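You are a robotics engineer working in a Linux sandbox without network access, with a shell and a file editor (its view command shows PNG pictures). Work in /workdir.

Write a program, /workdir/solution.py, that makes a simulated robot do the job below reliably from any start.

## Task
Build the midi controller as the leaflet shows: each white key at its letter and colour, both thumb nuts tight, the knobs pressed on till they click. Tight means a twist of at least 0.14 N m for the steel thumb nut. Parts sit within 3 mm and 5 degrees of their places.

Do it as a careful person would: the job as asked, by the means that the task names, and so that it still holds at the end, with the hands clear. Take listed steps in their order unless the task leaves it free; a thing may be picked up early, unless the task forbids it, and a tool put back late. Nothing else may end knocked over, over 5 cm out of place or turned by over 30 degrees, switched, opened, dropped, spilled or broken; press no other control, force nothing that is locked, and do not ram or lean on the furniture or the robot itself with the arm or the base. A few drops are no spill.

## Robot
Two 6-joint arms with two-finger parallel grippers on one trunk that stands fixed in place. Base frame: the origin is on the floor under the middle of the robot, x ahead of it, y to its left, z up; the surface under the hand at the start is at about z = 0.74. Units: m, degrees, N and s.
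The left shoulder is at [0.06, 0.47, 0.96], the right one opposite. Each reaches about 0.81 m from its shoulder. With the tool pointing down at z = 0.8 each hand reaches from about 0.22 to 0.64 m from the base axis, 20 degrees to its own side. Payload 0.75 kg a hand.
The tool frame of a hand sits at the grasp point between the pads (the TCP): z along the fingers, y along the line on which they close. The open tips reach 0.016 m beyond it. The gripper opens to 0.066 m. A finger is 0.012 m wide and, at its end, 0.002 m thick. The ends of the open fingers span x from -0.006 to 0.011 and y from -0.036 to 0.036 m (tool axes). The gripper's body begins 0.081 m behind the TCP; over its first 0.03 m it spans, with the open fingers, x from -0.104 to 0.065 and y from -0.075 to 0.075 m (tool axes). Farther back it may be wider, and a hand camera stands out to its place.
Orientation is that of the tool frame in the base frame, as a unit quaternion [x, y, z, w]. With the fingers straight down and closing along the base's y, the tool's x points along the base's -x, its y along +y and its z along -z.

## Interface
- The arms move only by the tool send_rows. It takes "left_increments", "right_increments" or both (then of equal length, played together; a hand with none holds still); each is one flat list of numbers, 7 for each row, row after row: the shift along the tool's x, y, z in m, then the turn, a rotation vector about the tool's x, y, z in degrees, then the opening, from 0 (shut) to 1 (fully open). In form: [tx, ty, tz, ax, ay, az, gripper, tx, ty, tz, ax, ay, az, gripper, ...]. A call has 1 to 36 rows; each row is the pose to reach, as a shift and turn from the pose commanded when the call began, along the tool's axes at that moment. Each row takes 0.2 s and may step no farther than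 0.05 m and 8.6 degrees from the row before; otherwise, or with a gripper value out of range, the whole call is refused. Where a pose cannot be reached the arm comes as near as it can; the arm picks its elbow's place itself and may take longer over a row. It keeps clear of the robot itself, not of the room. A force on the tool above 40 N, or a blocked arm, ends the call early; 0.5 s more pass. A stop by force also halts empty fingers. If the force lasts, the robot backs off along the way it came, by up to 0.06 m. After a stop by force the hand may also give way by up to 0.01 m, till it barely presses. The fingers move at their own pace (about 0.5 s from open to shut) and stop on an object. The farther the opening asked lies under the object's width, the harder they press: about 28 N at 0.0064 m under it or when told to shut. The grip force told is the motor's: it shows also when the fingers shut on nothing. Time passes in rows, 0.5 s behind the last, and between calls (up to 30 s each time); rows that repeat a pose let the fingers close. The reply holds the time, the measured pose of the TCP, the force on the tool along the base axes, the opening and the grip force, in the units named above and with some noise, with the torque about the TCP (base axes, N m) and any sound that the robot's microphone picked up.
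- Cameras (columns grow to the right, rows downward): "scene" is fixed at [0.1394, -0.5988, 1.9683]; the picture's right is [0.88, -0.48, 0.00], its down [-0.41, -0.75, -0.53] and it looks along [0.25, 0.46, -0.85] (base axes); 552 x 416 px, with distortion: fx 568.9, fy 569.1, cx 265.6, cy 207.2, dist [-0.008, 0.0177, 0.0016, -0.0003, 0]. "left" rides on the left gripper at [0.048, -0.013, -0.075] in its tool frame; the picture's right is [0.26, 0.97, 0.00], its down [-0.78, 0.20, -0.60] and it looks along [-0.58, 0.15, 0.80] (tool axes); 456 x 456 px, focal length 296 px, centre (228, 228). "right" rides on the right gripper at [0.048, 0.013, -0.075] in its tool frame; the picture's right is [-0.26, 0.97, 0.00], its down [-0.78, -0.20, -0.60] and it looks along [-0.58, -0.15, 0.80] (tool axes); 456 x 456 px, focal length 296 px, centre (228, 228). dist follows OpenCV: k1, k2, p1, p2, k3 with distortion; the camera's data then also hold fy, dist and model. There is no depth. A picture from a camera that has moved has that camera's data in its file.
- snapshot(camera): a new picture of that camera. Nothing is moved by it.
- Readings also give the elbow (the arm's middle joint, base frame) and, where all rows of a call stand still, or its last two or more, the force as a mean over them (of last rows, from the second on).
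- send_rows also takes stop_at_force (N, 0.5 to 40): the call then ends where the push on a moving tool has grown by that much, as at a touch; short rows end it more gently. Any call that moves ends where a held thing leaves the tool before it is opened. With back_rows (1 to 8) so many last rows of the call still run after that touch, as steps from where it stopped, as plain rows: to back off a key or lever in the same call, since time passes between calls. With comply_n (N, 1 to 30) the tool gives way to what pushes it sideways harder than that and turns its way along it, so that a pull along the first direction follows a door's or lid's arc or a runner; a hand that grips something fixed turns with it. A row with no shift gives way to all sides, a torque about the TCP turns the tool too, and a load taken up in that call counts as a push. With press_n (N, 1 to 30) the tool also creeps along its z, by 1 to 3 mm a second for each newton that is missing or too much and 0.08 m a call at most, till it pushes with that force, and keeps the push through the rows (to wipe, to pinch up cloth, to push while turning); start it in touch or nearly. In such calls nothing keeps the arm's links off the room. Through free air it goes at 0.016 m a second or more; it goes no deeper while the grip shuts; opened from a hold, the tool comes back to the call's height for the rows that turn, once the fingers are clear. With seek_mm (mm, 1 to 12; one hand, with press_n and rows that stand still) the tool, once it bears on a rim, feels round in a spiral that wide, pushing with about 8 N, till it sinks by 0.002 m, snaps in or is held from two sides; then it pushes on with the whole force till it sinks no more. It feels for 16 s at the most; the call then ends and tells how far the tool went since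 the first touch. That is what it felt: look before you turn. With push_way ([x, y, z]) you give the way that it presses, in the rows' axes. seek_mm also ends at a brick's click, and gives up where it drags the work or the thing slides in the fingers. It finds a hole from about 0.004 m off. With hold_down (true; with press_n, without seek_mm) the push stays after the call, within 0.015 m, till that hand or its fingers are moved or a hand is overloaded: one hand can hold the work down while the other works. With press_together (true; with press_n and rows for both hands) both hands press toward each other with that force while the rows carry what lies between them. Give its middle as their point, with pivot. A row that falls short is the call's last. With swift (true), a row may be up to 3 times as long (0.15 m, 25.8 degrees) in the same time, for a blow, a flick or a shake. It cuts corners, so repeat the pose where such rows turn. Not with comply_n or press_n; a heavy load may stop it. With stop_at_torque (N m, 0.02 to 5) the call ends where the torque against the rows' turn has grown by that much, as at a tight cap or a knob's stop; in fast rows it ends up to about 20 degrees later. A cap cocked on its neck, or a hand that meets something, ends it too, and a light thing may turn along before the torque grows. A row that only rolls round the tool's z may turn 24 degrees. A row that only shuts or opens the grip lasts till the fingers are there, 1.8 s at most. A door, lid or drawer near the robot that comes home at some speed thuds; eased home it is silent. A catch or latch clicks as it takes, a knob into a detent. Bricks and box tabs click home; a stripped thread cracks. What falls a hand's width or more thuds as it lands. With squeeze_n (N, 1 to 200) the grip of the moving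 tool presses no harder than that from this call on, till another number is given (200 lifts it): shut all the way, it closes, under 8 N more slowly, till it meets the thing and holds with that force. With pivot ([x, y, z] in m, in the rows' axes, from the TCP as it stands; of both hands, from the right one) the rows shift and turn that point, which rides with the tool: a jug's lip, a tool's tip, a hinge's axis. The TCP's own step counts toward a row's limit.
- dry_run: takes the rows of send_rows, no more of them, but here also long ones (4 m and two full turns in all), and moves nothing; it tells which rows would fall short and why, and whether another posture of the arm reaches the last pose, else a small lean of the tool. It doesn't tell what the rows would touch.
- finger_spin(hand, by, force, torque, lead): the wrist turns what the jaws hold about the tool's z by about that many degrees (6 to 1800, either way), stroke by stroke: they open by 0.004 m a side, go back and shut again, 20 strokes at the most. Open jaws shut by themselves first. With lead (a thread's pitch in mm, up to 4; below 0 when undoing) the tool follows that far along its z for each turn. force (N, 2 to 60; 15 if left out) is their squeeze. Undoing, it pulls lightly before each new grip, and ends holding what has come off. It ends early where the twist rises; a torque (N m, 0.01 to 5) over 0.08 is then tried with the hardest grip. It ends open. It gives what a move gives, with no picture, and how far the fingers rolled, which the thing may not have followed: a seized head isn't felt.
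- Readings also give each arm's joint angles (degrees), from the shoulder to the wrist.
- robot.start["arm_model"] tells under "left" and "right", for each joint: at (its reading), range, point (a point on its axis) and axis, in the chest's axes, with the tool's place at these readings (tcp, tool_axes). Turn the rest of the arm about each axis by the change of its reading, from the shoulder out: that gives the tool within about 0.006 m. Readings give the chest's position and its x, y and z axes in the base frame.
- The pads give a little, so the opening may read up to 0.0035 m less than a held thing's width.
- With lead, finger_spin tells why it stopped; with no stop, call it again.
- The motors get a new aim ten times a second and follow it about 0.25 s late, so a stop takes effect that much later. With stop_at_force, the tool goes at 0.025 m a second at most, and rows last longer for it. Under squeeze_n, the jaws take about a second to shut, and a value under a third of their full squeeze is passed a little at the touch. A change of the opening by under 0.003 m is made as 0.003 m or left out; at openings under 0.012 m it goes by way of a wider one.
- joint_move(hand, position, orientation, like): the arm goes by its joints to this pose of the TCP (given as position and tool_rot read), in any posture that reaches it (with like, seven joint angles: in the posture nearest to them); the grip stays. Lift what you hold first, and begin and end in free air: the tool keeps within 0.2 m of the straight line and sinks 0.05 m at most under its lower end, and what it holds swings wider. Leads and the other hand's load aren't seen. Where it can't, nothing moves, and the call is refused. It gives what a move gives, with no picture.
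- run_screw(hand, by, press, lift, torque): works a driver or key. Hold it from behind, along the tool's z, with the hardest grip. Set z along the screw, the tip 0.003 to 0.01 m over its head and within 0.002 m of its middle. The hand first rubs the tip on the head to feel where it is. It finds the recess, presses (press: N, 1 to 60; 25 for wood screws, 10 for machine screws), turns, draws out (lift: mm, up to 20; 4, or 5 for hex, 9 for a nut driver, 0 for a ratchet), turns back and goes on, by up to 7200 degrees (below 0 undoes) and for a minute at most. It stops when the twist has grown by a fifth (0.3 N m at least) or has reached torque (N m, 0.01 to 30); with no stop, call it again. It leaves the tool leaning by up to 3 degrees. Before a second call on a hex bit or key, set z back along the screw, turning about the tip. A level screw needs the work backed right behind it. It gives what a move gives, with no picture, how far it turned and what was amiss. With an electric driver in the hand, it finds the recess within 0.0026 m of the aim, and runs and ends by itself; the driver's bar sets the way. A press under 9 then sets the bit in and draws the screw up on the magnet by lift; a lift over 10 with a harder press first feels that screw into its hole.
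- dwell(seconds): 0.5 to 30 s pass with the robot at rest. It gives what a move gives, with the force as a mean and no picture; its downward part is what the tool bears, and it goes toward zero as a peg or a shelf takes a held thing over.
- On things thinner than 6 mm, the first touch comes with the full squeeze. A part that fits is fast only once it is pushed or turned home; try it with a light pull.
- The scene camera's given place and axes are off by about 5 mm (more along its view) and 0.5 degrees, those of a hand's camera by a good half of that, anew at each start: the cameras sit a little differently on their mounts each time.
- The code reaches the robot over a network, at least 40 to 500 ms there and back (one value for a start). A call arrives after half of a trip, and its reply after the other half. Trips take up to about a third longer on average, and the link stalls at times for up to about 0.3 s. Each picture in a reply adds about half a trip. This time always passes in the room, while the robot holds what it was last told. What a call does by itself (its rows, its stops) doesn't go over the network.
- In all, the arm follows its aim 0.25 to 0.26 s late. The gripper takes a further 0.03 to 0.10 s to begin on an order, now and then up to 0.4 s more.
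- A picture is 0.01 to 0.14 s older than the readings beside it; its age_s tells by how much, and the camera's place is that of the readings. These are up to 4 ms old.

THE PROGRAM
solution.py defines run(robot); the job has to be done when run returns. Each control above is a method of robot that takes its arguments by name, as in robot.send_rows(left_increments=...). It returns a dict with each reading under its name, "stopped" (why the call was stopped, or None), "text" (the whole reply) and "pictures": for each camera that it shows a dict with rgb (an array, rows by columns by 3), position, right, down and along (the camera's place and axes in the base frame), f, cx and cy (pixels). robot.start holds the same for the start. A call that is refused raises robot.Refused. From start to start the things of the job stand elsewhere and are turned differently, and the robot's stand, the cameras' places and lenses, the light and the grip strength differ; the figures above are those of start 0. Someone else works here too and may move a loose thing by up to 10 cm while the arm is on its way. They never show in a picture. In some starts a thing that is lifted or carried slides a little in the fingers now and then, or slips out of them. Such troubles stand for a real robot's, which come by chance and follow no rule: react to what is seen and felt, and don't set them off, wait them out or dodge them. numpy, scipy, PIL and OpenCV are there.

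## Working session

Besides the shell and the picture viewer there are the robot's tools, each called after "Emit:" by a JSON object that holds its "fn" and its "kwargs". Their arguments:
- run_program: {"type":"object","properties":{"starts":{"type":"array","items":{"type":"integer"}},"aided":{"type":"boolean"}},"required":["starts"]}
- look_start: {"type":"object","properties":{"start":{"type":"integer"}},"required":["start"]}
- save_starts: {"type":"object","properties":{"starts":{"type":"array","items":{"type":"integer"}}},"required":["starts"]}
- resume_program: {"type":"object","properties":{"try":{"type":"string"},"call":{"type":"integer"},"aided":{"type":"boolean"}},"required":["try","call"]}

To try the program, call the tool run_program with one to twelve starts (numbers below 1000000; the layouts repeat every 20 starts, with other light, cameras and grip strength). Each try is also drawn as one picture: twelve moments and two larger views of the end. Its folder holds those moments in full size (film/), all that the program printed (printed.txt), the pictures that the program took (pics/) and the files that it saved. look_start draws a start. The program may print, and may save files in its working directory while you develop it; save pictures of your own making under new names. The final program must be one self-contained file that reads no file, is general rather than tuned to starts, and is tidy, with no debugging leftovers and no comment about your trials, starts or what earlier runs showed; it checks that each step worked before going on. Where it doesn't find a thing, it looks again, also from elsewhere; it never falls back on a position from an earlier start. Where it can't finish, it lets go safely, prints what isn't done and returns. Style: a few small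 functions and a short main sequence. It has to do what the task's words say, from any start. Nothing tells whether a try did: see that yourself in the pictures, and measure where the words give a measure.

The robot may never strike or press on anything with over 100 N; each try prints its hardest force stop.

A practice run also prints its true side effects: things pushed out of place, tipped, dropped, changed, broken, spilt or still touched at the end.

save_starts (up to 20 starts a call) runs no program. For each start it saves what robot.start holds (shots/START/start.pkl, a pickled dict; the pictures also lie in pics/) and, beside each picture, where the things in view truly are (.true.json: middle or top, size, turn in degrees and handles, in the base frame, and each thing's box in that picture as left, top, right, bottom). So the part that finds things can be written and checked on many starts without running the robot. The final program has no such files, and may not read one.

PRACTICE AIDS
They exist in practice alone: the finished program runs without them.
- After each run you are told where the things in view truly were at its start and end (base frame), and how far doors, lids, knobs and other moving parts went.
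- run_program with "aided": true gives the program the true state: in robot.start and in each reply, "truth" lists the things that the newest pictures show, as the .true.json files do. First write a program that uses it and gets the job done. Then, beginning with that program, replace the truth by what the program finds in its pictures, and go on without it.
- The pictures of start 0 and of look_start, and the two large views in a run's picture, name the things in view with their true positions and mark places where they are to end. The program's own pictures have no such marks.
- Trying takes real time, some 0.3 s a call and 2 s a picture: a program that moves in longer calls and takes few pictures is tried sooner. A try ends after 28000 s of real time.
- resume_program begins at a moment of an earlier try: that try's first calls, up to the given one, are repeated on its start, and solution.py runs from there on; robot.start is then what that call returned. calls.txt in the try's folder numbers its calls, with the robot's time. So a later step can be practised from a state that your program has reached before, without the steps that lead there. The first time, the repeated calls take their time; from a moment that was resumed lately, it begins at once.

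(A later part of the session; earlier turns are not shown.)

```bash
cd /workdir; cat src/a_geometry.py src/b_vision.py
```

```text
"""Builds the MIDI controller from its kit. Lengths are in mm, angles in degrees, poses are 4x4 matrices."""
import functools
import itertools

import cv2
import numpy as np
from scipy.optimize import least_squares
from scipy.spatial import ConvexHull
from scipy.spatial.transform import Rotation

# ---------------------------------------------------------------- geometry


def pose(rot=None, at=(0, 0, 0)):
    T = np.eye(4)
    T[:3, 3] = at
    if rot is not None:
        T[:3, :3] = rot
    return T


def shift(x=0, y=0, z=0):
    return pose(at=(x, y, z))


def turn(axis, angle):
    i, j = {'x': (1, 2), 'y': (2, 0), 'z': (0, 1)}[axis]
    T = np.eye(4)
    T[i, i] = T[j, j] = np.cos(np.radians(angle))
    T[j, i] = np.sin(np.radians(angle))
    T[i, j] = -T[j, i]
    return T


def inv(T):
    return pose(T[:3, :3].T, -T[:3, :3].T @ T[:3, 3])


def apply(T, points):
    return np.asarray(points, float) @ T[:3, :3].T + T[:3, 3]


def step(x):
    """The pose for a shift and a rotation vector."""
    return pose(Rotation.from_rotvec(x[3:], degrees=True).as_matrix(), x[:3])


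def gap(A, B):
    """Shift and rotation vector that lead from A to B, in A's axes."""
    D = inv(A) @ B
    return np.r_[D[:3, 3], Rotation.from_matrix(D[:3, :3]).as_rotvec(degrees=True)]


def norm(v):
    return np.linalg.norm(v, axis=-1)


def unit(v):
    return np.asarray(v, float) / np.maximum(norm(v), 1e-9)[..., None]


def heading(T):
    return np.degrees(np.arctan2(T[1, 0], T[0, 0]))


def rect(x0, x1, y0, y1):
    return [(x0, y0), (x1, y0), (x1, y1), (x0, y1)]


def circle(x, y, radius, n=16):
    a = np.arange(n) * 2 * np.pi / n
    return np.c_[x + radius * np.cos(a), y + radius * np.sin(a)]


def lifted(outline, z):
    return np.c_[outline, np.full(len(outline), z)]


# ---------------------------------------------------------------- fitting models to pictures

FOCAL, CENTRE, SIZE = 295.9, 228.0, 456
FINGER = [[(7.3, 0, 16.5), (-2.8, 0, 16.5), (7.3, 1.5, 16.5), (20.6, 28.5, -45), (-24, 2, -45), (-24, 28, -45), (12, 5, -45)],
          [(27, 6, -45), (27.5, 24, -44.5), (32, 6, -53), (32, 24, -53), (-30, 2, -75), (-30, 60, -75), (20, 42, -45),
           (22, 6, -68), (22, 50, -68)]]


class Shape:
    """A rigid thing: convex blocks that hide what is behind them, and the edges that a camera sees of it.
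    From farther off than sharp, the edges' contrasts blur into each other."""

    def __init__(self, sharp=np.inf):
        self.blocks, self.corners, self.rods, self.sharp = [], [], [], sharp
        self.edges, self.skin = np.zeros((0, 12)), np.zeros((0, 3))

    def hull(self, corners):
        hull = ConvexHull(corners)
        self.corners.append(hull.points)
        self.blocks.append(np.unique(hull.equations.round(6), axis=0))
        pairs = {tuple(sorted(pair)) for face in hull.simplices for pair in itertools.combinations(face, 2)}
        lines = [np.linspace(a, b, 2 + int(norm(b - a) / 8)) for a, b in hull.points[np.array(list(pairs))]]
        self.skin = np.unique(np.vstack([self.skin, *lines]), axis=0)

    def block(self, outline, z0, z1):
        self.hull(np.r_[lifted(outline, z0), lifted(outline, z1)])

    def edge(self, a, b, contrast=(0, 0, 0), spacing=2.5, facing=(0, 0, 0)):
        """contrast: the colour on the left of a -> b less the one on its right; zero takes any edge.
        With facing, the edge counts only when it is seen from that side."""
        a, b = np.array(a, float), np.array(b, float)
        n = max(1, int(norm(b - a) / spacing))
        along = (np.arange(n)[:, None] + 1) / (n + 1)
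        self.edges = np.r_[self.edges, np.c_[a + along * (b - a), np.tile(np.r_[unit(b - a), unit(contrast), facing], (n, 1))]]

    def loop(self, outline, z, contrast=(0, 0, 0), spacing=2.5):
        corners = lifted(outline, z)
        for a, b in zip(corners, np.roll(corners, -1, 0)):
            self.edge(a, b, contrast, spacing)

    def walls(self, outline, z0, z1, spacing=4):
        """The foot and the upright edges of a prism."""
        corners = lifted(outline, z0)
        for a, b in zip(corners, np.roll(corners, -1, 0)):
            self.edge(a, b, spacing=spacing, facing=np.cross(unit(b - a), (0, 0, 1)) - (0, 0, 0.25))
            if len(corners) < 10:
                self.edge(a, a + (0, 0, z1 - z0))

    def drum(self, radius, z0, z1, x=0, y=0):
        self.block(circle(x, y, radius), z0, z1)
        self.loop(circle(x, y, radius + 0.1, 24), z1)
        self.walls(circle(x, y, radius + 0.1, 24), z0, z1)
        self.rods.append((x, y, radius, z0, z1))

    def join(self, other, T, edges):
        for corners in other.corners:
            self.hull(apply(T, corners))
        place, direction, contrast, facing = np.hsplit(other.edges[:None if edges else 0], 4)
        self.edges = np.r_[self.edges, np.c_[apply(T, place), direction @ T[:3, :3].T, contrast, facing @ T[:3, :3].T]]

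    def outline(self, eye):
        """Edge samples (place, direction, contrast) as they are seen from eye, with the flanks of round rods."""
        rows = [self.edges[((eye - self.edges[:, :3]) * self.edges[:, 9:]).sum(1) >= 0, :9]]
        for x, y, radius, z0, z1 in self.rods:
            to = eye[:2] - (x, y)
            if norm(to) > 2 * radius:
                z = np.arange(z0 + 1, z1 - 0.5, 1.5)
                for s in (-1, 1):
                    a = np.arctan2(to[1], to[0]) + s * np.arccos(radius / norm(to))
                    row = np.tile(np.r_[x + radius * np.cos(a), y + radius * np.sin(a), 0, 0, 0, s, 0, 0, 0], (len(z), 1))
                    row[:, 2] = z
                    rows.append(row)
        rows = np.vstack(rows)
        ray = unit(eye - rows[:, :3])
        rows[abs(ray[:, 2]) < 0.2, 6:] = 0
        return rows[abs((ray * rows[:, 3:6]).sum(1)) < 0.93]

    def contains(self, points, swell=0):
        return np.any([(points @ planes[:, :3].T + planes[:, 3]).max(1) < swell for planes in self.blocks], axis=0)

    def touches(self, other, T, margin):
        """Whether the other shape, standing at T in this one's frame, comes within margin."""
        for a, points in ((self, apply(T, other.skin)), (other, apply(inv(T), self.skin))):
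            points = points[((points > a.skin.min(0) - margin) & (points < a.skin.max(0) + margin)).all(1)]
            if len(points) and a.contains(points, margin).any():
                return True
        return False

    def hides(self, eye, points, swell=-0.15):
        hidden = np.zeros(len(points), bool)
        for planes in self.blocks:
            near = planes[:, :3] @ eye + planes[:, 3] - swell
            far = points @ planes[:, :3].T + planes[:, 3] - swell
            cut = near / np.where(abs(near - far) < 1e-9, 1e-9, near - far)
            enter = np.where(near > 0, np.where(far < 0, cut, 2), 0).max(1)
            leave = np.where((near <= 0) & (far > 0), cut, 1).min(1)
            hidden |= enter < leave
        return hidden


def pixel(points):
    return CENTRE + FOCAL * points[..., :2] / np.maximum(points[..., 2:], 1)


def finger_mask(mount, opening, margin):
    mask = np.zeros((SIZE, SIZE), np.uint8)
    for piece, s in itertools.product(FINGER, (-1, 1)):
        corners = (np.array(piece) + (0, opening / 2, 0)) * (1, s, 1)
        cv2.fillConvexPoly(mask, cv2.convexHull(pixel(apply(inv(mount), corners)).round().astype(np.int32)), 1)
    return cv2.dilate(mask, cv2.getStructuringElement(cv2.MORPH_ELLIPSE, (2 * margin + 1,) * 2)) > 0


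class View:
    """A picture with the camera's pose and the pixels that the fingers cover."""

    def __init__(self, rgb, camera, covered):
        self.rgb, self.camera, self.covered = rgb.astype(np.float32), camera, covered
        self.smooth, self.tints = cv2.GaussianBlur(self.rgb, (0, 0), 0.7), None

    def colours(self, uv, image=None):
        flat = np.ascontiguousarray(uv.reshape(len(uv), -1, 2), np.float32)
        found = cv2.remap(self.smooth if image is None else image, flat, None, cv2.INTER_LINEAR, borderMode=cv2.BORDER_REPLICATE)
        return found.reshape(uv.shape[:-1] + (-1,))

    def shows(self, points, others=()):
        """Which of these points (base frame) are in the picture, clear of the fingers and of other things."""
        local = apply(inv(self.camera), points)
        uv = pixel(local)
        ok = (local[:, 2] > 20) & (abs(uv - CENTRE).max(1) < CENTRE - 4)
        ok[ok] = ~self.covered[tuple(uv[ok].round().astype(int).T[::-1])]
        for shape, T in others:
            ok[ok] = ~shape.hides(apply(inv(T), self.camera[:3, 3]), apply(inv(T), points[ok]), 1.0)
        return ok

    def edges(self, shape, T, others=()):
        """The shape's edge samples that should be visible when it stands at T."""
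        eye = apply(inv(T), self.camera[:3, 3])
        rows = shape.outline(eye)
        rows[:, 6:] *= T[2, 2] > 0.6 and norm(eye) < shape.sharp
        rows = rows[self.shows(apply(T, rows[:, :3]), others)]
        return rows[~shape.hides(eye, rows[:, :3])]

    def project(self, rows, T):
        """Pixels of edge samples, their normals toward the edge's left, and how the pixels move with a step of T."""
        M = inv(self.camera) @ T
        local = apply(M, rows[:, :3])
        uv = pixel(local)
        slope = np.concatenate([np.broadcast_to(np.eye(2), (len(rows), 2, 2)), -(local[:, :2] / local[:, 2:])[..., None]], 2)
        slope = slope @ M[:3, :3] * (FOCAL / local[:, 2, None, None])
        tangent = unit(np.einsum('nij,nj->ni', slope, rows[:, 3:6]))
        motion = np.concatenate([slope, np.cross(rows[:, None, :3], slope) * np.pi / 180], 2)
        return uv, tangent[:, ::-1] * (1, -1), motion


def strength(change, level, contrast):
    """How well a change of colour across an edge matches the expected contrast, from 0 to 1."""
    size = np.where(contrast.any(-1), (change * contrast).sum(-1), norm(change))
    return np.maximum(size, 0) / (level + 30)


def edge_candidates(view, uv, normal, contrast, reach):
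    """Offsets and weights of the colour steps within reach pixels to both sides of each edge sample."""
    s = np.arange(-reach - 2, reach + 3.0)
    line = uv[:, None] + s[:, None] * normal[:, None]
    profile = sum(view.colours(line + k * normal[:, None, ::-1] * (1, -1)) for k in (-1.5, 0, 1.5)) / 3
    change = (profile[:, 2:] - profile[:, :-2]) / 2
    size = strength(change, 0, contrast[:, None])
    a, b, c = size[:, :-2], size[:, 1:-1], size[:, 2:]
    offset = s[2:-2] + np.clip((c - a) / (2 * np.maximum(2 * b - a - c, 1e-6)), -0.5, 0.5)
    b = b * 30 / (profile[:, 2:-2].mean(2) + 30)
    return offset, ((size[:, 1:-1] >= a) & (size[:, 1:-1] > c)) * b ** 2 / (b ** 2 + 0.05 ** 2)


def balance(rows):
    """Weights for edge samples under which a long thing's few cross edges count as much as its sides."""
    across = abs(rows[:, 4]) > 0.75
    weight = 1 / np.maximum(np.where(across, across.sum(), (~across).sum()), 6)
    return weight / weight.sum()


def slide(view, shape, T, span, swing, others=()):
    """Coarse search: the shift within span and the turn within swing, both level, at which most edges match."""
    rows = view.edges(shape, T, others)
    if len(rows) < 10:
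        return T
    across = abs(rows[:, 4]) > 0.75
    rows = np.vstack([some[::1 + len(some) // 90] for some in (rows[across], rows[~across])])
    uv, normal, motion = view.project(rows, T)
    level = T[:3, :3].T
    scale = [norm(motion[:, :, :3] @ level[:, 0]).mean(), norm(motion[:, :, 3:] @ level[:, 2]).max()]
    pitch = max(2.0, span * scale[0] / 10)
    blurred = cv2.GaussianBlur(view.rgb, (0, 0), 0.6 * pitch)
    table = np.dstack([np.gradient(blurred, axis=1) * pitch, np.gradient(blurred, axis=0) * pitch, blurred.mean(2)])
    table[view.covered, :6] = 0
    grid = [np.linspace(-r, r, 2 * int(np.ceil(r * k / pitch)) + 1) for r, k in ((span, scale[0]), (swing, scale[1] / 1.5))]
    best = (-1, None)
    for angle in grid[1]:
        moves = np.array([np.r_[level @ (x, y, 0), level[:, 2] * angle] for x in grid[0] for y in grid[0]])
        at = np.clip(uv + np.einsum('nij,kj->kni', motion, moves), 0, SIZE - 1).round().astype(int)
        found = table[at[..., 1], at[..., 0]]
        size = strength(found[..., :3] * normal[:, :1] + found[..., 3:6] * normal[:, 1:], found[..., 6], rows[:, 6:])
        score = size / (size + 0.15) @ balance(rows)
        if score.max() > best[0]:
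            best = (score.max(), moves[score.argmax()])
    return T @ step(best[1])


class Fit:
    """A fitted pose, the share and number of edge samples that agree with it, and its information matrix."""

    def __init__(self, T, share=0.0, count=0, info=np.zeros((6, 6))):
        self.T, self.share, self.count, self.info, self.score = T, share, count, info, 0.0


def edge_terms(view, shape, T, others, reach):
    rows = view.edges(shape, T, others)
    if not len(rows):
        return rows, np.zeros((0, 6)), *np.zeros((2, 0, 2 * reach + 3))
    uv, normal, motion = view.project(rows, T)
    return rows, np.einsum('ni,nij->nj', normal, motion), *edge_candidates(view, uv, normal, rows[:, 6:], reach + 1)


def fit(views, shape, T, prior, spread, others=(), reaches=(8, 4, 2), pivot=np.eye(4)):
    """Moves T till the shape's edges lie on those of the pictures; spread tells how far it may stray from prior,
    along and about the axes of pivot, a pose in the shape's frame."""
    loose = np.array([gap(pivot, step(0.01 * x) @ pivot) * 100 for x in np.eye(6)]) / spread
    hold = loose @ loose.T
    for reach in reaches:
        rows, J, offset, weight = map(np.vstack, zip(*[edge_terms(view, shape, T, others, reach) for view in views]))
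        if len(J) < 8:
            return Fit(T)
        x, start, each = np.zeros(6), gap(prior, T), np.arange(len(J))
        for width in reach * np.array([0.8, 0.6, 0.45, 0.35]):
            miss = offset - (J @ x)[:, None]
            match = weight / (1 + (miss / width) ** 2) ** 2
            pick = match.argmax(1)
            w = match[each, pick] * 0.25
            info = J.T @ (J * w[:, None])
            x = np.linalg.solve(info + hold, J.T @ (w * offset[each, pick]) - hold @ start)
        T = T @ step(x)
    agree = (weight * (abs(offset - (J @ x)[:, None]) < 1.2)).max(1)
    return Fit(T, agree @ balance(rows), agree.sum(), info)
```

```bash
cd /workdir; cat src/c_kinematics.py src/d_kit.py
```

```text
# ---------------------------------------------------------------- arm kinematics

SIGN = {'left': -1, 'right': 1}
UPPER, FORE, HAND, CRANK = 305.86, 300.0, 199.64, 11.227
DOWN = turn('y', 180)


def shoulder(side):
    return np.array([60.0, -470.0 * SIGN[side], 960.0])


def joint_frames(side, q):
    """The frames behind each of the six joints; the last one is the tool's."""
    s = SIGN[side]
    links = (pose(at=shoulder(side)) @ turn('z', s * q[0]), turn('y', q[1] + CRANK), shift(z=UPPER) @ turn('y', q[2] - CRANK),
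             shift(z=FORE) @ turn('z', s * q[3]), turn('y', q[4]), turn('z', s * q[5]) @ shift(z=HAND))
    return list(itertools.accumulate(links, np.matmul))


def forward(side, q):
    return joint_frames(side, q)[-1]


def stretch(side, T):
    return norm(T[:3, 3] - HAND * T[:3, 2] - shoulder(side))


def inverse(side, T):
    wrist = T[:3, 3] - HAND * T[:3, 2] - shoulder(side)
    d = np.clip(norm(wrist), 50, UPPER + FORE - 0.5)
    bend = np.degrees(np.arccos((d * d - UPPER ** 2 - FORE ** 2) / (2 * UPPER * FORE)))
    up = np.degrees(np.arctan2(norm(wrist[:2]), wrist[2]) - np.arccos((d * d + UPPER ** 2 - FORE ** 2) / (2 * UPPER * d)))
    azimuth = np.degrees(np.arctan2(wrist[1], wrist[0]))
    R = inv(turn('z', azimuth) @ turn('y', up + bend)) @ T
    a, b, c = np.degrees([np.arctan2(R[1, 2], R[0, 2]), np.arccos(np.clip(R[2, 2], -1, 1)), np.arctan2(R[2, 1], -R[2, 0])])
    s = SIGN[side]
    return np.array([s * azimuth, up - CRANK, bend + CRANK, s * a, b, s * c])


# ---------------------------------------------------------------- the kit
# A part's origin is the middle of its underside, x runs along it. The case's x runs from its letters to its hinge pins.

MAT_Z, TABLE_Z = 749.0, 740.0
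BRIGHT, DARK, RED = (1, 1, 1), (-1, -1, -1), (1, -0.5, -0.5)
PITCH, HINGE_X, HOLE_X, KEY_BED, HINGE_TIP = 23.5, 59.55, 61.95, 19.5, 39.0
STUD_X, STUD_Y, STUD_TIP, CHEEK_TOP = 55.55, 106.5, 60.0, 39.5
# letter: label colour, the label's hue against the mat, and the two sides of the key's shank
WHITE_KEYS = {'C': ((200, 50, 50), (1.10, 0.02), -1.65, 11.05), 'D': ((235, 130, 45), (0.62, -0.28), -6.33, 6.33),
              'E': ((235, 200, 55), (0.27, -0.80), -11.05, 1.65), 'F': ((80, 170, 70), (-0.40, -0.42), -0.95, 11.05),
              'G': ((50, 165, 165), (-0.52, 0.12), -4.34, 7.67), 'A': ((60, 100, 190), (-0.20, 0.56), -7.67, 4.34),
              'B': ((150, 70, 185), (0.52, 0.70), -11.05, 0.95), 'high C': ((230, 100, 150), (0.64, 0.28), -11.05, 11.05)}
BLACK_KEYS = {'C#': 72.83, 'D#': 44.65, 'F#': 3.36, 'G#': -23.5, 'A#': -50.36}
SHAFTS, SHAFT_Y, RAIL_TOP, SHAFT_TIP = {'orange': -66.3, 'green': -26.3}, 2.2, 9.5, 23.0


def label_y(letter):
    return (3.5 - list(WHITE_KEYS).index(letter)) * PITCH


def case_shape():
    s = Shape()
    for side in (-1, 1):
        s.block(rect(-87.1, 78.05, 95.2 * side, 117.8 * side), 0, 38.9)
        s.block(circle(STUD_X, STUD_Y * side, 2.5, 6), 38, STUD_TIP)
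        top = lifted([(-87.1, 95.4 * side), (-87.1, 117.65 * side), (78.05, 117.65 * side), (78.05, 95.4 * side)][::-side], 38.9)
        for i in range(4):
            s.edge(top[i], top[(i + 1) % 4], (1, -0.8, -0.2) if i < 3 else (1, 0, -0.5), 4)
    for x0, x1, z, contrast in ((-60.35, -48.5, 19.55, RED), (2.55, 12.45, 19.55, RED), (51.6, 67.2, 19.4, BRIGHT)):
        s.block(rect(x0, x1, -94.45, 94.45), 0, z)
        s.loop(rect(x0, x1, -94.45, 94.45), z, contrast)
    for x0, x1, z in ((69.3, 78.5, 38.7), (-87.4, -74.9, 19.0), (-87, 78, 9.0), (-36, -34.1, 12.8), (-10.9, -9, 12.8)):
        s.block(rect(x0, x1, -94.45, 94.45), 0, z)
    for letter, (colour, _, _, _) in WHITE_KEYS.items():
        s.loop(rect(-85.65, -75.65, label_y(letter) - 6, label_y(letter) + 6), 19.0, np.array(colour) - 0.7 * np.mean(colour))
    return s


def white_key_shape(letter):
    colour, _, y0, y1 = WHITE_KEYS[letter]
    s = Shape()
    s.block(rect(-69.9, -25.1, -11.05, 11.05), 0, 15)
    s.block(rect(-30, 69.9, y0, y1), 0, 15)
    outline = list(dict.fromkeys([(-69.9, -11.05), (-25.1, -11.05), (-25.1, y0), (69.9, y0), (69.9, y1), (-25.1, y1), (-25.1, 11.05), (-69.9, 11.05)]))
    top = lifted(outline, 15)
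    for a, b in zip(top, np.roll(top, -1, 0)):
        s.edge(a, b, BRIGHT, 2.5 if a[1] == b[1] else 1.5)
    s.walls(outline, 0, 15, 6)
    s.loop(rect(-63, -53, -6, 6), 15, np.array(colour) - 230, 2)
    s.loop(circle(HOLE_X, (y0 + y1) / 2, 2.58, 12), 15, DARK)
    return s


def black_key_shape():
    s = Shape(sharp=220)
    s.block(rect(-46.8, 46.8, -5.8, 5.8), 0, 14.8)
    s.hull(np.r_[lifted(rect(-45.3, 8.8, -4.9, 4.9), 10), lifted(rect(-45.3, 8.8, -4.9, 4.9), 24), lifted(rect(-44.3, 8, -4.25, 4.25), 24.7)])
    s.loop(rect(-46.8, 46.8, -5.8, 5.8), 14.8, spacing=3)
    s.loop(rect(-44.3, 8, -4.25, 4.25), 24.7, BRIGHT, 2)
    s.loop(rect(-45.4, 9, -5.1, 5.1), 24, DARK, 3)
    s.walls(rect(-46.8, 46.8, -5.8, 5.8), 0, 14.8)
    s.loop(circle(38.9, 0, 2.58, 12), 14.8, DARK)
    return s


def strip_shape():
    s = Shape()
    s.block(rect(-94, 94, -10, 10), 0, 2.6)
    s.block(rect(-92, 92, -7, 7), 1, 5.5)
    s.loop(rect(-94, 94, -10, 10), 2.6, (-1, 0.6, -0.4), 3)
    s.loop(rect(-92, 92, -7, 7), 5.5, (1, -0.3, 0.7), 3)
    for x in np.arange(-6, 7) * 14.1:
        s.hull(np.r_[lifted(circle(x, 0, 5.2, 6), 5.4), lifted(circle(x, 0, 3.7, 6), 8.7)])
        s.loop(circle(x, 0, 3.85, 10), 8.75, BRIGHT)
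    return s


def rail_shape():
    s = Shape()
    s.block(rect(-118, 118, -23, 23), 0, RAIL_TOP)
    s.loop(rect(-118, 118, -23, 23), RAIL_TOP, (-1, 0, 1))
    s.walls(rect(-118, 118, -23, 23), 0, RAIL_TOP, 8)
    s.loop(rect(12.25, 78.35, -4.2, 15.85), RAIL_TOP, spacing=1.5)
    for x in (-STUD_Y, STUD_Y):
        s.loop(circle(x, 0, 3.28, 14), RAIL_TOP, DARK)
    for x in SHAFTS.values():
        s.block(circle(x, SHAFT_Y, 2.76, 8), RAIL_TOP - 1, SHAFT_TIP)
        s.loop(circle(x, SHAFT_Y, 2.76, 8), SHAFT_TIP - 0.3)
    return s


def round_shape(drums, holes):
    s = Shape()
    for radius, z0, z1 in drums:
        s.drum(radius, z0, z1)
    for z in holes:
        s.loop(circle(0, 0, 3.1, 16), z, DARK)
    return s


def pin_shape(radius, chamfer, length):
    """A stud or shaft with its tip at the origin."""
    s = Shape()
    s.block(circle(0, 0, radius), -length, -chamfer)
    s.loop(circle(0, 0, radius - chamfer, 16), 0, BRIGHT)
    s.walls(circle(0, 0, radius + 0.05, 16), -length, 0)
    s.rods.append((0, 0, radius, -length, -chamfer))
    return s


@functools.cache
def assembly(parts):
    """The case with these parts in their seats."""
    s = case_shape()
    for part in parts:
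        s.join(part.shape, part.seat, edges=part.kind != 'strip')  # the strip has too much play to tell where the case is
    return s


CASE, BAR = case_shape(), turn('z', 90) @ shift(0, 81.15, 12)
PINS = {'nut': pin_shape(2.5, 0.85, 11), 'knob': pin_shape(2.9, 0.65, 11)}
# The ways that a long (False) or a round (True) part can lie, each with its odds.
RESTS = {False: [([np.eye(4)], 1), ([turn('x', 22), turn('x', -22)], 0.95), ([turn('x', a) for a in (90, -90, 180)], 0.75)],
         True: [([np.eye(4)], 1.2), ([turn('x', 180)] + [turn('z', a) @ turn('y', 90) for a in range(0, 180, 30)], 1.1)]}


class Grip:
    """The tool in the frame of a part that lies turned by rest: closing along y on width, pitched toward +x,
    the fingers' lowest corners at the height of tips."""

    def __init__(self, tips, width, pitch, flip, cost=0.0, rest=np.eye(4)):
        lean = shift(z=5 * abs(np.sin(np.radians(pitch)))) @ turn('y', -pitch)
        self.T = inv(rest) @ shift(*tips) @ lean @ turn('z', 180 * flip) @ DOWN @ shift(-2.4, 0, -16.5)
        self.width, self.cost, self.upright = width, cost + (pitch / 35) ** 2, rest[2, 2] > 0.9
        self.pitch, self.flip, self.tips = pitch, flip, tips  # DEV


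def odd_grips(shape, rests, places):
    """Grips for a thing that has toppled over, at these shares of its length."""
    grips = []
    for rest, place in itertools.product(rests, places):
        skin = apply(rest, shape.skin)
        x = skin[:, 0].min() + place * np.ptp(skin[:, 0])
        near = skin[abs(skin[:, 0] - x) < 7]
        low, high = near.min(0), near.max(0)
        tips = (x, (low[1] + high[1]) / 2, max(low[2] + 3, high[2] - 14))
        grips += [Grip(tips, high[1] - low[1], pitch, flip, 2, rest) for pitch in range(-40, 41, 20) for flip in (0, 1)]
    return grips


class Part:
    """seat is the part's place in the case and T where it is now, if that is known. holes go over pins that begin entry above the
    seat, and it may be let go up to drop above it. Each of sites is a place to grip: the fingertips, the width and a cost."""

    def __init__(self, name, kind, shape, colour, seat, holes, entry, drop, sites):
        self.name, self.kind, self.shape, self.colour, self.seat = name, kind, shape, colour, seat
        self.holes, self.entry, self.drop = lifted(holes, 0), entry, drop
        self.round, self.proud = kind in ('nut', 'knob'), {'nut': 5.2, 'knob': 1.5}.get(kind, 0)
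        self.turns = [turn('z', angle) for angle in range(0, 360, 15 if self.round else 360)]
        if self.round:  # best held so that the camera looks straight down on the pin
            self.grips = [Grip(np.add(tips, (pitch / 14, 0, 0)), width, pitch, flip, abs(pitch + (22, -22)[flip]) / 25)
                          for tips, width, _ in sites for pitch in range(0, 51, 5) for flip in (0, 1)]
            self.grips += odd_grips(shape, [turn('y', 90), turn('x', 180)], [0.55])
        else:
            self.grips = [Grip(tips, width, pitch, flip, cost + 0.3 * (1 - flip))
                          for tips, width, cost in sites for pitch in range(-48, 49, 6) for flip in (0, 1)]
            self.grips += odd_grips(shape, [turn('x', angle) for angle in (90, -90, 180)], [0.2, 0.5, 0.8])
        self.corners = np.vstack(shape.corners)
        self.middle = (self.corners.min(0) + self.corners.max(0)) / 2
        spots = np.random.default_rng(0).uniform(self.corners.min(0) - 5, self.corners.max(0) + 5, (3000, 3))
        self.inside, self.halo = spots[shape.contains(spots, -1.2)][:120], spots[shape.contains(spots, 5) & ~shape.contains(spots, 2.5)][:300]
        self.T, self.seated, self.fast = None, False, not self.round

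    def shun(self, grip, cost):
        """Adds to the cost of all grips near this one."""
        for other in self.grips:
            other.cost += cost * (norm(other.T[:3, 3] - grip.T[:3, 3]) < 8 and other.T[:3, 2] @ grip.T[:3, 2] > 0.9)


def white_key(letter):
    _, _, y0, y1 = WHITE_KEYS[letter]
    sites = [((x, 0, 9.5), 22.1, cost) for x, cost in ((-60, 0.4), (-48, 0.1), (-35, 0))]
    sites += [((x, (y0 + y1) / 2, 9.5), y1 - y0, cost) for x, cost in ((-12, 0.1), (15, 0.2), (45, 0.5))]
    return Part(letter + ' key', 'white', white_key_shape(letter), 'white', shift(HINGE_X - HOLE_X, label_y(letter), KEY_BED),
                [(HOLE_X, (y0 + y1) / 2), (-20, 0)], HINGE_TIP - KEY_BED, 12, sites)


def kit():
    """The parts in the leaflet's order."""
    across = turn('z', -90)
    rail = shift(STUD_X, 0, CHEEK_TOP) @ across
    parts = [Part('contact strip', 'strip', strip_shape(), 'strip', shift(-22.5, 0, 10.7) @ across, [(-60, 0), (60, 0), (0, 0)], CHEEK_TOP - 10.7, 4,
                  [((x, 0, 1.3), 20, (x / 50) ** 2) for x in range(-60, 61, 20)] + [((x, 0, 4.5), 15, 5) for x in (-40, 0, 40)])]
    parts += [white_key(letter) for letter in WHITE_KEYS]
    parts += [Part(name + ' key', 'black', black_key_shape(), 'black', shift(HINGE_X - 38.9, y, KEY_BED), [(38.9, 0), (-30, 0)], HINGE_TIP - KEY_BED, 4,
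                   [((x, 0, 17.5), 9.8, cost) for x, cost in ((-36, 2.4), (-20, 0.1), (-3, 0))] + [((25, 0, 5), 11.6, 0.3)])
              for name, y in BLACK_KEYS.items()]
    parts += [Part('control rail', 'rail', rail_shape(), 'blue', rail, [(-STUD_Y, 0), (STUD_Y, 0), (0, 0)], STUD_TIP - CHEEK_TOP, 6,
                   [((x, 0, 2), 46, (x / 45) ** 2) for x in range(-75, 76, 15)])]
    parts += [Part(side + ' thumb nut', 'nut', round_shape([(7, 0, 5), (10, 5, 16)], (0, 16)), 'steel', rail @ shift(STUD_Y * SIGN[side], 0, RAIL_TOP),
                   [(0, 0)], STUD_TIP - CHEEK_TOP - RAIL_TOP, 4, [((0, 0, 5), 20, 0)]) for side in SIGN]
    parts += [Part(colour + ' knob', 'knob', round_shape([(9, 0, 17)], (0,)), colour, rail @ shift(x, SHAFT_Y, RAIL_TOP + 2.5),
                   [(0, 0)], SHAFT_TIP - RAIL_TOP - 2.5, 4, [((0, 0, 5), 18, 0)]) for colour, x in SHAFTS.items()]
    return parts
```

```bash
cd /workdir; cat src/e_arm.py
```

```text
# ---------------------------------------------------------------- the arms

# How far the joints' zero points, the camera's mount and the arm's base may be from their nominal values.
ERROR_SPREAD = np.array([0.01, 1, 1, 4, 2, 3, 2, 2, 5, 0.3, 0.3, 0.3, 30, 30, 2, 0.5, 0.5, 6])
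JOINT_LOW, JOINT_HIGH = np.array([-120, -60, -30, -85, 8, -170]), np.array([120, 100, 150, 85, 118, 170])
FULL_OPENING, FULL_STRETCH = 66.0, 601.0
STIFFNESS = np.array([1.4, 1.4, 1.4, 2.5, 2.5, 2.5])  # N m for each degree that a joint is off its aim


class Stuck(Exception):
    """The job cannot go on."""


class Mishap(Exception):
    """A step did not go as planned."""


def vector(values):
    return [float(v) for v in np.ravel(values)]


def reading_pose(reply, side):
    return pose(Rotation.from_quat(reply[side + '_tool_rot']).as_matrix(), np.array(reply[side + '_position']) * 1000)


def camera_pose(picture):
    axes = np.array([picture['right'], picture['down'], picture['along']]).T
    return pose(Rotation.from_matrix(axes).as_matrix(), np.array(picture['position']) * 1000)


def friction(q):
    """Where the joints come to rest against their aims: a droop under gravity, give or take the friction."""
    out = (UPPER * np.sin(np.radians(q[1] + CRANK)) + FORE * np.sin(np.radians(q[1] + q[2]))) / 580
    return np.array([0, 1.35 * out, 0.4, 0, 0, 0]), np.array([0.3, 0.3 + 0.5 * out, 0.35, 0.1, 0.1, 0.25])


class Arm:
    """One arm. Poses are true ones: the readings are corrected by what calibration has found."""

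    def __init__(self, robot, side):
        self.robot, self.side = robot, side
        self.nominal_mount = shift(48.2, 12.75 * SIGN[side], -74.6) @ turn('z', 14.85 * SIGN[side] - 90) @ turn('x', 36.68) @ turn('z', 180)
        self.camera_bias = (camera_pose(robot.start['pictures'][side]) - reading_pose(robot.start, side) @ self.nominal_mount)[:3, 3]
        self.base, self.mount, self.zero = self.corrections(np.zeros(18))
        self.calibrated, self.mat_colour = False, np.array([85.0, 90.0, 73.0])
        self.grip, self.parked = FULL_OPENING, False
        self.held = self.gripped = self.in_hand = self.width = None
        self.note(robot.start, lost=True)

    def corrections(self, error):
        at = pose(at=shoulder(self.side))
        return at @ step(error[12:]) @ inv(at), self.nominal_mount @ step(error[6:12]), error[:6]

    def note(self, reply, lost=False):
        self.reply, read = reply, reading_pose(reply, self.side)
        self.q = inverse(self.side, read)
        self.opening = reply[self.side + '_gripper_width'] * 1000
        self.force = np.array(reply[self.side + '_contact_force'])
        trace(self, 'reply', self.q)  # DEV
        if lost or reply.get('stopped'):
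            self.commanded, self.planned, self.synced = read, self.q, False
        if reply.get('stopped') and not lost:
            raise Mishap(reply['stopped'])

    def tool(self, q=None):
        return self.base @ forward(self.side, (self.q if q is None else q) + self.zero)

    def joints(self, T):
        return inverse(self.side, inv(self.base) @ T) - self.zero

    def reaches(self, T, spare=0):
        q, T = self.joints(T), inv(self.base) @ T
        return (stretch(self.side, T) < FULL_STRETCH - spare and (q > JOINT_LOW).all() and (q < JOINT_HIGH).all()
                and (T[0, 3] > 400 or not TRUNK.contains(apply(T, hand_shape(30).skin), 8).any()))

    def order(self, control, **arguments):
        try:
            self.note(control(**arguments))
        except self.robot.Refused as refusal:
            self.note(self.reply, lost=True)
            raise Mishap(str(refusal)) from refusal

    def send(self, aims):
        """Plays joint aims as rows."""
        for k in range(0, len(aims), 16):
            poses = [forward(self.side, q) for q in aims[k:k + 16]]
            rows = [np.r_[gap(self.commanded, T) / (1000, 1000, 1000, 1, 1, 1), self.grip / FULL_OPENING] for T in poses]
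            self.commanded = poses[-1]
            self.order(self.robot.send_rows, **{self.side + '_increments': vector(rows)})

    def aim(self, q):
        """The aim that brings the joints to q from where they were last headed, against droop and friction."""
        droop, drag = friction(q)
        moved = q - self.planned
        self.planned = q
        aim = q - droop + drag * np.sign(moved) * (abs(moved) > 0.02)
        aim[2] = max(aim[2], CRANK + 9)
        return aim

    def follow(self, path, rest=0):
        """Goes through the joint positions of path, in rows short enough for the robot, and stands for rest rows."""
        aims, last = [], inverse(self.side, self.commanded)
        for q in path:
            aim = self.aim(q)
            d = gap(forward(self.side, last), forward(self.side, aim))
            n = int(max(norm(d[:3]) / 42, norm(d[3:]) / 7.8)) + 1
            aims += [last + (aim - last) * (i + 1) / n for i in range(n)]
            last = aim
        self.send(aims + [last] * rest)

        self.grip = min(opening, FULL_OPENING)
        self.follow([], rest=3)

    def glide(self, T):
        """One joint move to T, which is steadier than rows and makes the commanded pose known again."""
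        self.commanded = forward(self.side, self.aim(self.joints(T)))
        self.synced = True
        self.order(self.robot.joint_move, hand=self.side, position=vector(self.commanded[:3, 3] / 1000),
                   orientation=vector(Rotation.from_matrix(self.commanded[:3, :3]).as_quat()), like=self.reply[self.side + '_joint angles'])

    def settle(self, goal, points, tolerance):
        """Comes down on goal from a short run-up till these points of the tool are over their places. Returns the aim for that."""
        aim = goal
        for attempt in range(12):
            self.glide(self.tool(self.joints(shift(z=12) @ aim) + (0.6, 0, 0, 0, 0, 0)))
            self.glide(aim)
            miss = apply(self.tool(), points) - apply(goal, points)
            if norm(miss * (1, 1, 0.3)).max() < tolerance * (1 + attempt / 10):
                break
            aim = aim @ step(gap(self.tool(), goal) * (0.5 if attempt else 0.9))
        log('settle', attempt, miss.ravel())  # DEV
        return shift(z=-miss[:, 2].mean()) @ aim

    def line(self, goal, stride=15, start=None):
        start = self.tool(self.planned) if start is None else start
        d = gap(start, goal)
        n = int(max(norm(d[:3]) / stride, norm(d[3:]) / 6)) + 1
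        return [self.joints(start @ step(d * (i + 1) / n)) for i in range(n)]

    def raised(self, T, floor):
        """T, lifted till the hand and what it holds are above floor, and drawn in if that is out of reach."""
        points = HAND_POINTS if self.held is None else np.r_[HAND_POINTS, apply(self.in_hand, self.held.corners)]
        T = shift(z=max(0, floor - apply(T, points)[:, 2].min())) @ T
        inward = unit((shoulder(self.side) - T[:3, 3] + HAND * T[:3, 2]) * (1, 1, 0))
        return pose(at=inward * 1.1 * max(0, stretch(self.side, inv(self.base) @ T) - FULL_STRETCH)) @ T

    def travel(self, goal, floor=MAT_Z + 85):
        """Goes up, over at a height that clears the kit, and down to goal."""
        self.parked = False
        if not self.synced:
            self.follow(self.line(self.raised(self.tool(), floor), 30))
            self.glide(self.tool(self.planned))
        start, end = self.raised(self.tool(self.planned), floor), self.raised(goal, floor)
        a, b = self.joints(start), self.joints(end)
        n = int(abs((b - a) / (3.5, 4, 5, 7, 7, 7.3)).max()) + 1
        over = [self.joints(self.raised(self.tool(a + (b - a) * (i + 1) / n), floor)) for i in range(n)]
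        self.follow(self.line(start, 30) + over + self.line(goal, 25, end), rest=2)

    def rise(self, height):
        self.follow(self.line(shift(z=height) @ self.tool(), 8, self.tool()))

    def push(self, T, force):
        """Aims so far beyond T that the soft joints press straight down there with this force."""
        q = self.joints(T)
        levers = np.array([self.tool(q + dq)[2, 3] - T[2, 3] for dq in np.eye(6)]) * 0.18 / np.pi
        self.follow(np.linspace(self.planned, q - force * levers / STIFFNESS, 4)[1:], rest=2)

    def take(self, part, in_hand):
        self.held, self.width, self.gripped, self.in_hand = part, self.opening, in_hand, in_hand

    def empty(self):
        """Whether the fingers have lost what they held."""
        return abs(self.opening - self.width) > 3.6

    def park(self):
        if not self.parked:
            self.travel(shift(230, -430 * SIGN[self.side], 930) @ DOWN, MAT_Z + 120)
        self.parked = True

    def look(self):
        picture = self.robot.snapshot(camera=self.side)['pictures'][self.side]
        q = inverse(self.side, pose(at=-self.camera_bias) @ camera_pose(picture) @ inv(self.nominal_mount))
        view = View(picture['rgb'], self.tool(q) @ self.mount, finger_mask(self.mount, self.opening, 6 if self.calibrated else 14))
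        view.q, view.tool, view.arm = q, self.tool(q), self
        trace(self, 'look', q)  # DEV
        return view


@functools.cache
def hand_shape(opening):
    s = Shape()
    for side in (-1, 1):
        def slab(x0, x1, thickness, z):
            return lifted(rect(x0, x1, side * opening / 2, side * (opening / 2 + thickness)), z)
        s.hull(np.r_[slab(-2.8, 7.5, 2, 16.5), slab(-24, 20.6, 28, -45)])
        s.hull(np.r_[slab(-24, 28, 28, -45), slab(-32, 32, 42, -81)])
    s.block(rect(-104, 65, -75, 75), -130, -81)
    s.block(rect(30, 68, -35, 35), -90, -73)
    return s


def trunk_shape():
    s = Shape()
    s.block(rect(0, 172, -700, 700), 700, 832)
    for side in SIGN:
        s.block(circle(*shoulder(side)[:2], 112, 8), 830, 870)
    return s


TRUNK = trunk_shape()
HAND_POINTS = np.array([(x, y, -81) for x in (-104, 65) for y in (-75, 75)] + [(x, y, 16) for x in (-3, 8) for y in (-35, 35)])


def viewpoints(arm, target, distance, floor, rolls=range(0, 360, 30)):
    """Poses that show target where the fingers leave the picture free, each with its look's slant from the vertical."""
    ray = arm.mount[:3, :3] @ unit((0, -0.3, 1))
    upright = pose(Rotation.align_vectors([(0, 0, 1)], [ray])[0].as_matrix()) @ pose(at=-arm.mount[:3, 3] - distance * ray)
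    found = []
    for slant, azimuth in [(0, 0)] + list(itertools.product((10, 20, 30, 40, 50), range(0, 360, 20))):
        lean = pose(at=target) @ turn('z', azimuth) @ turn('y', slant) @ turn('z', -azimuth)
        for roll in rolls:
            T = lean @ turn('z', roll) @ DOWN @ upright
            if apply(T, HAND_POINTS)[:, 2].min() > floor and arm.reaches(T, 11):
                found.append((slant, T))
    return found
```

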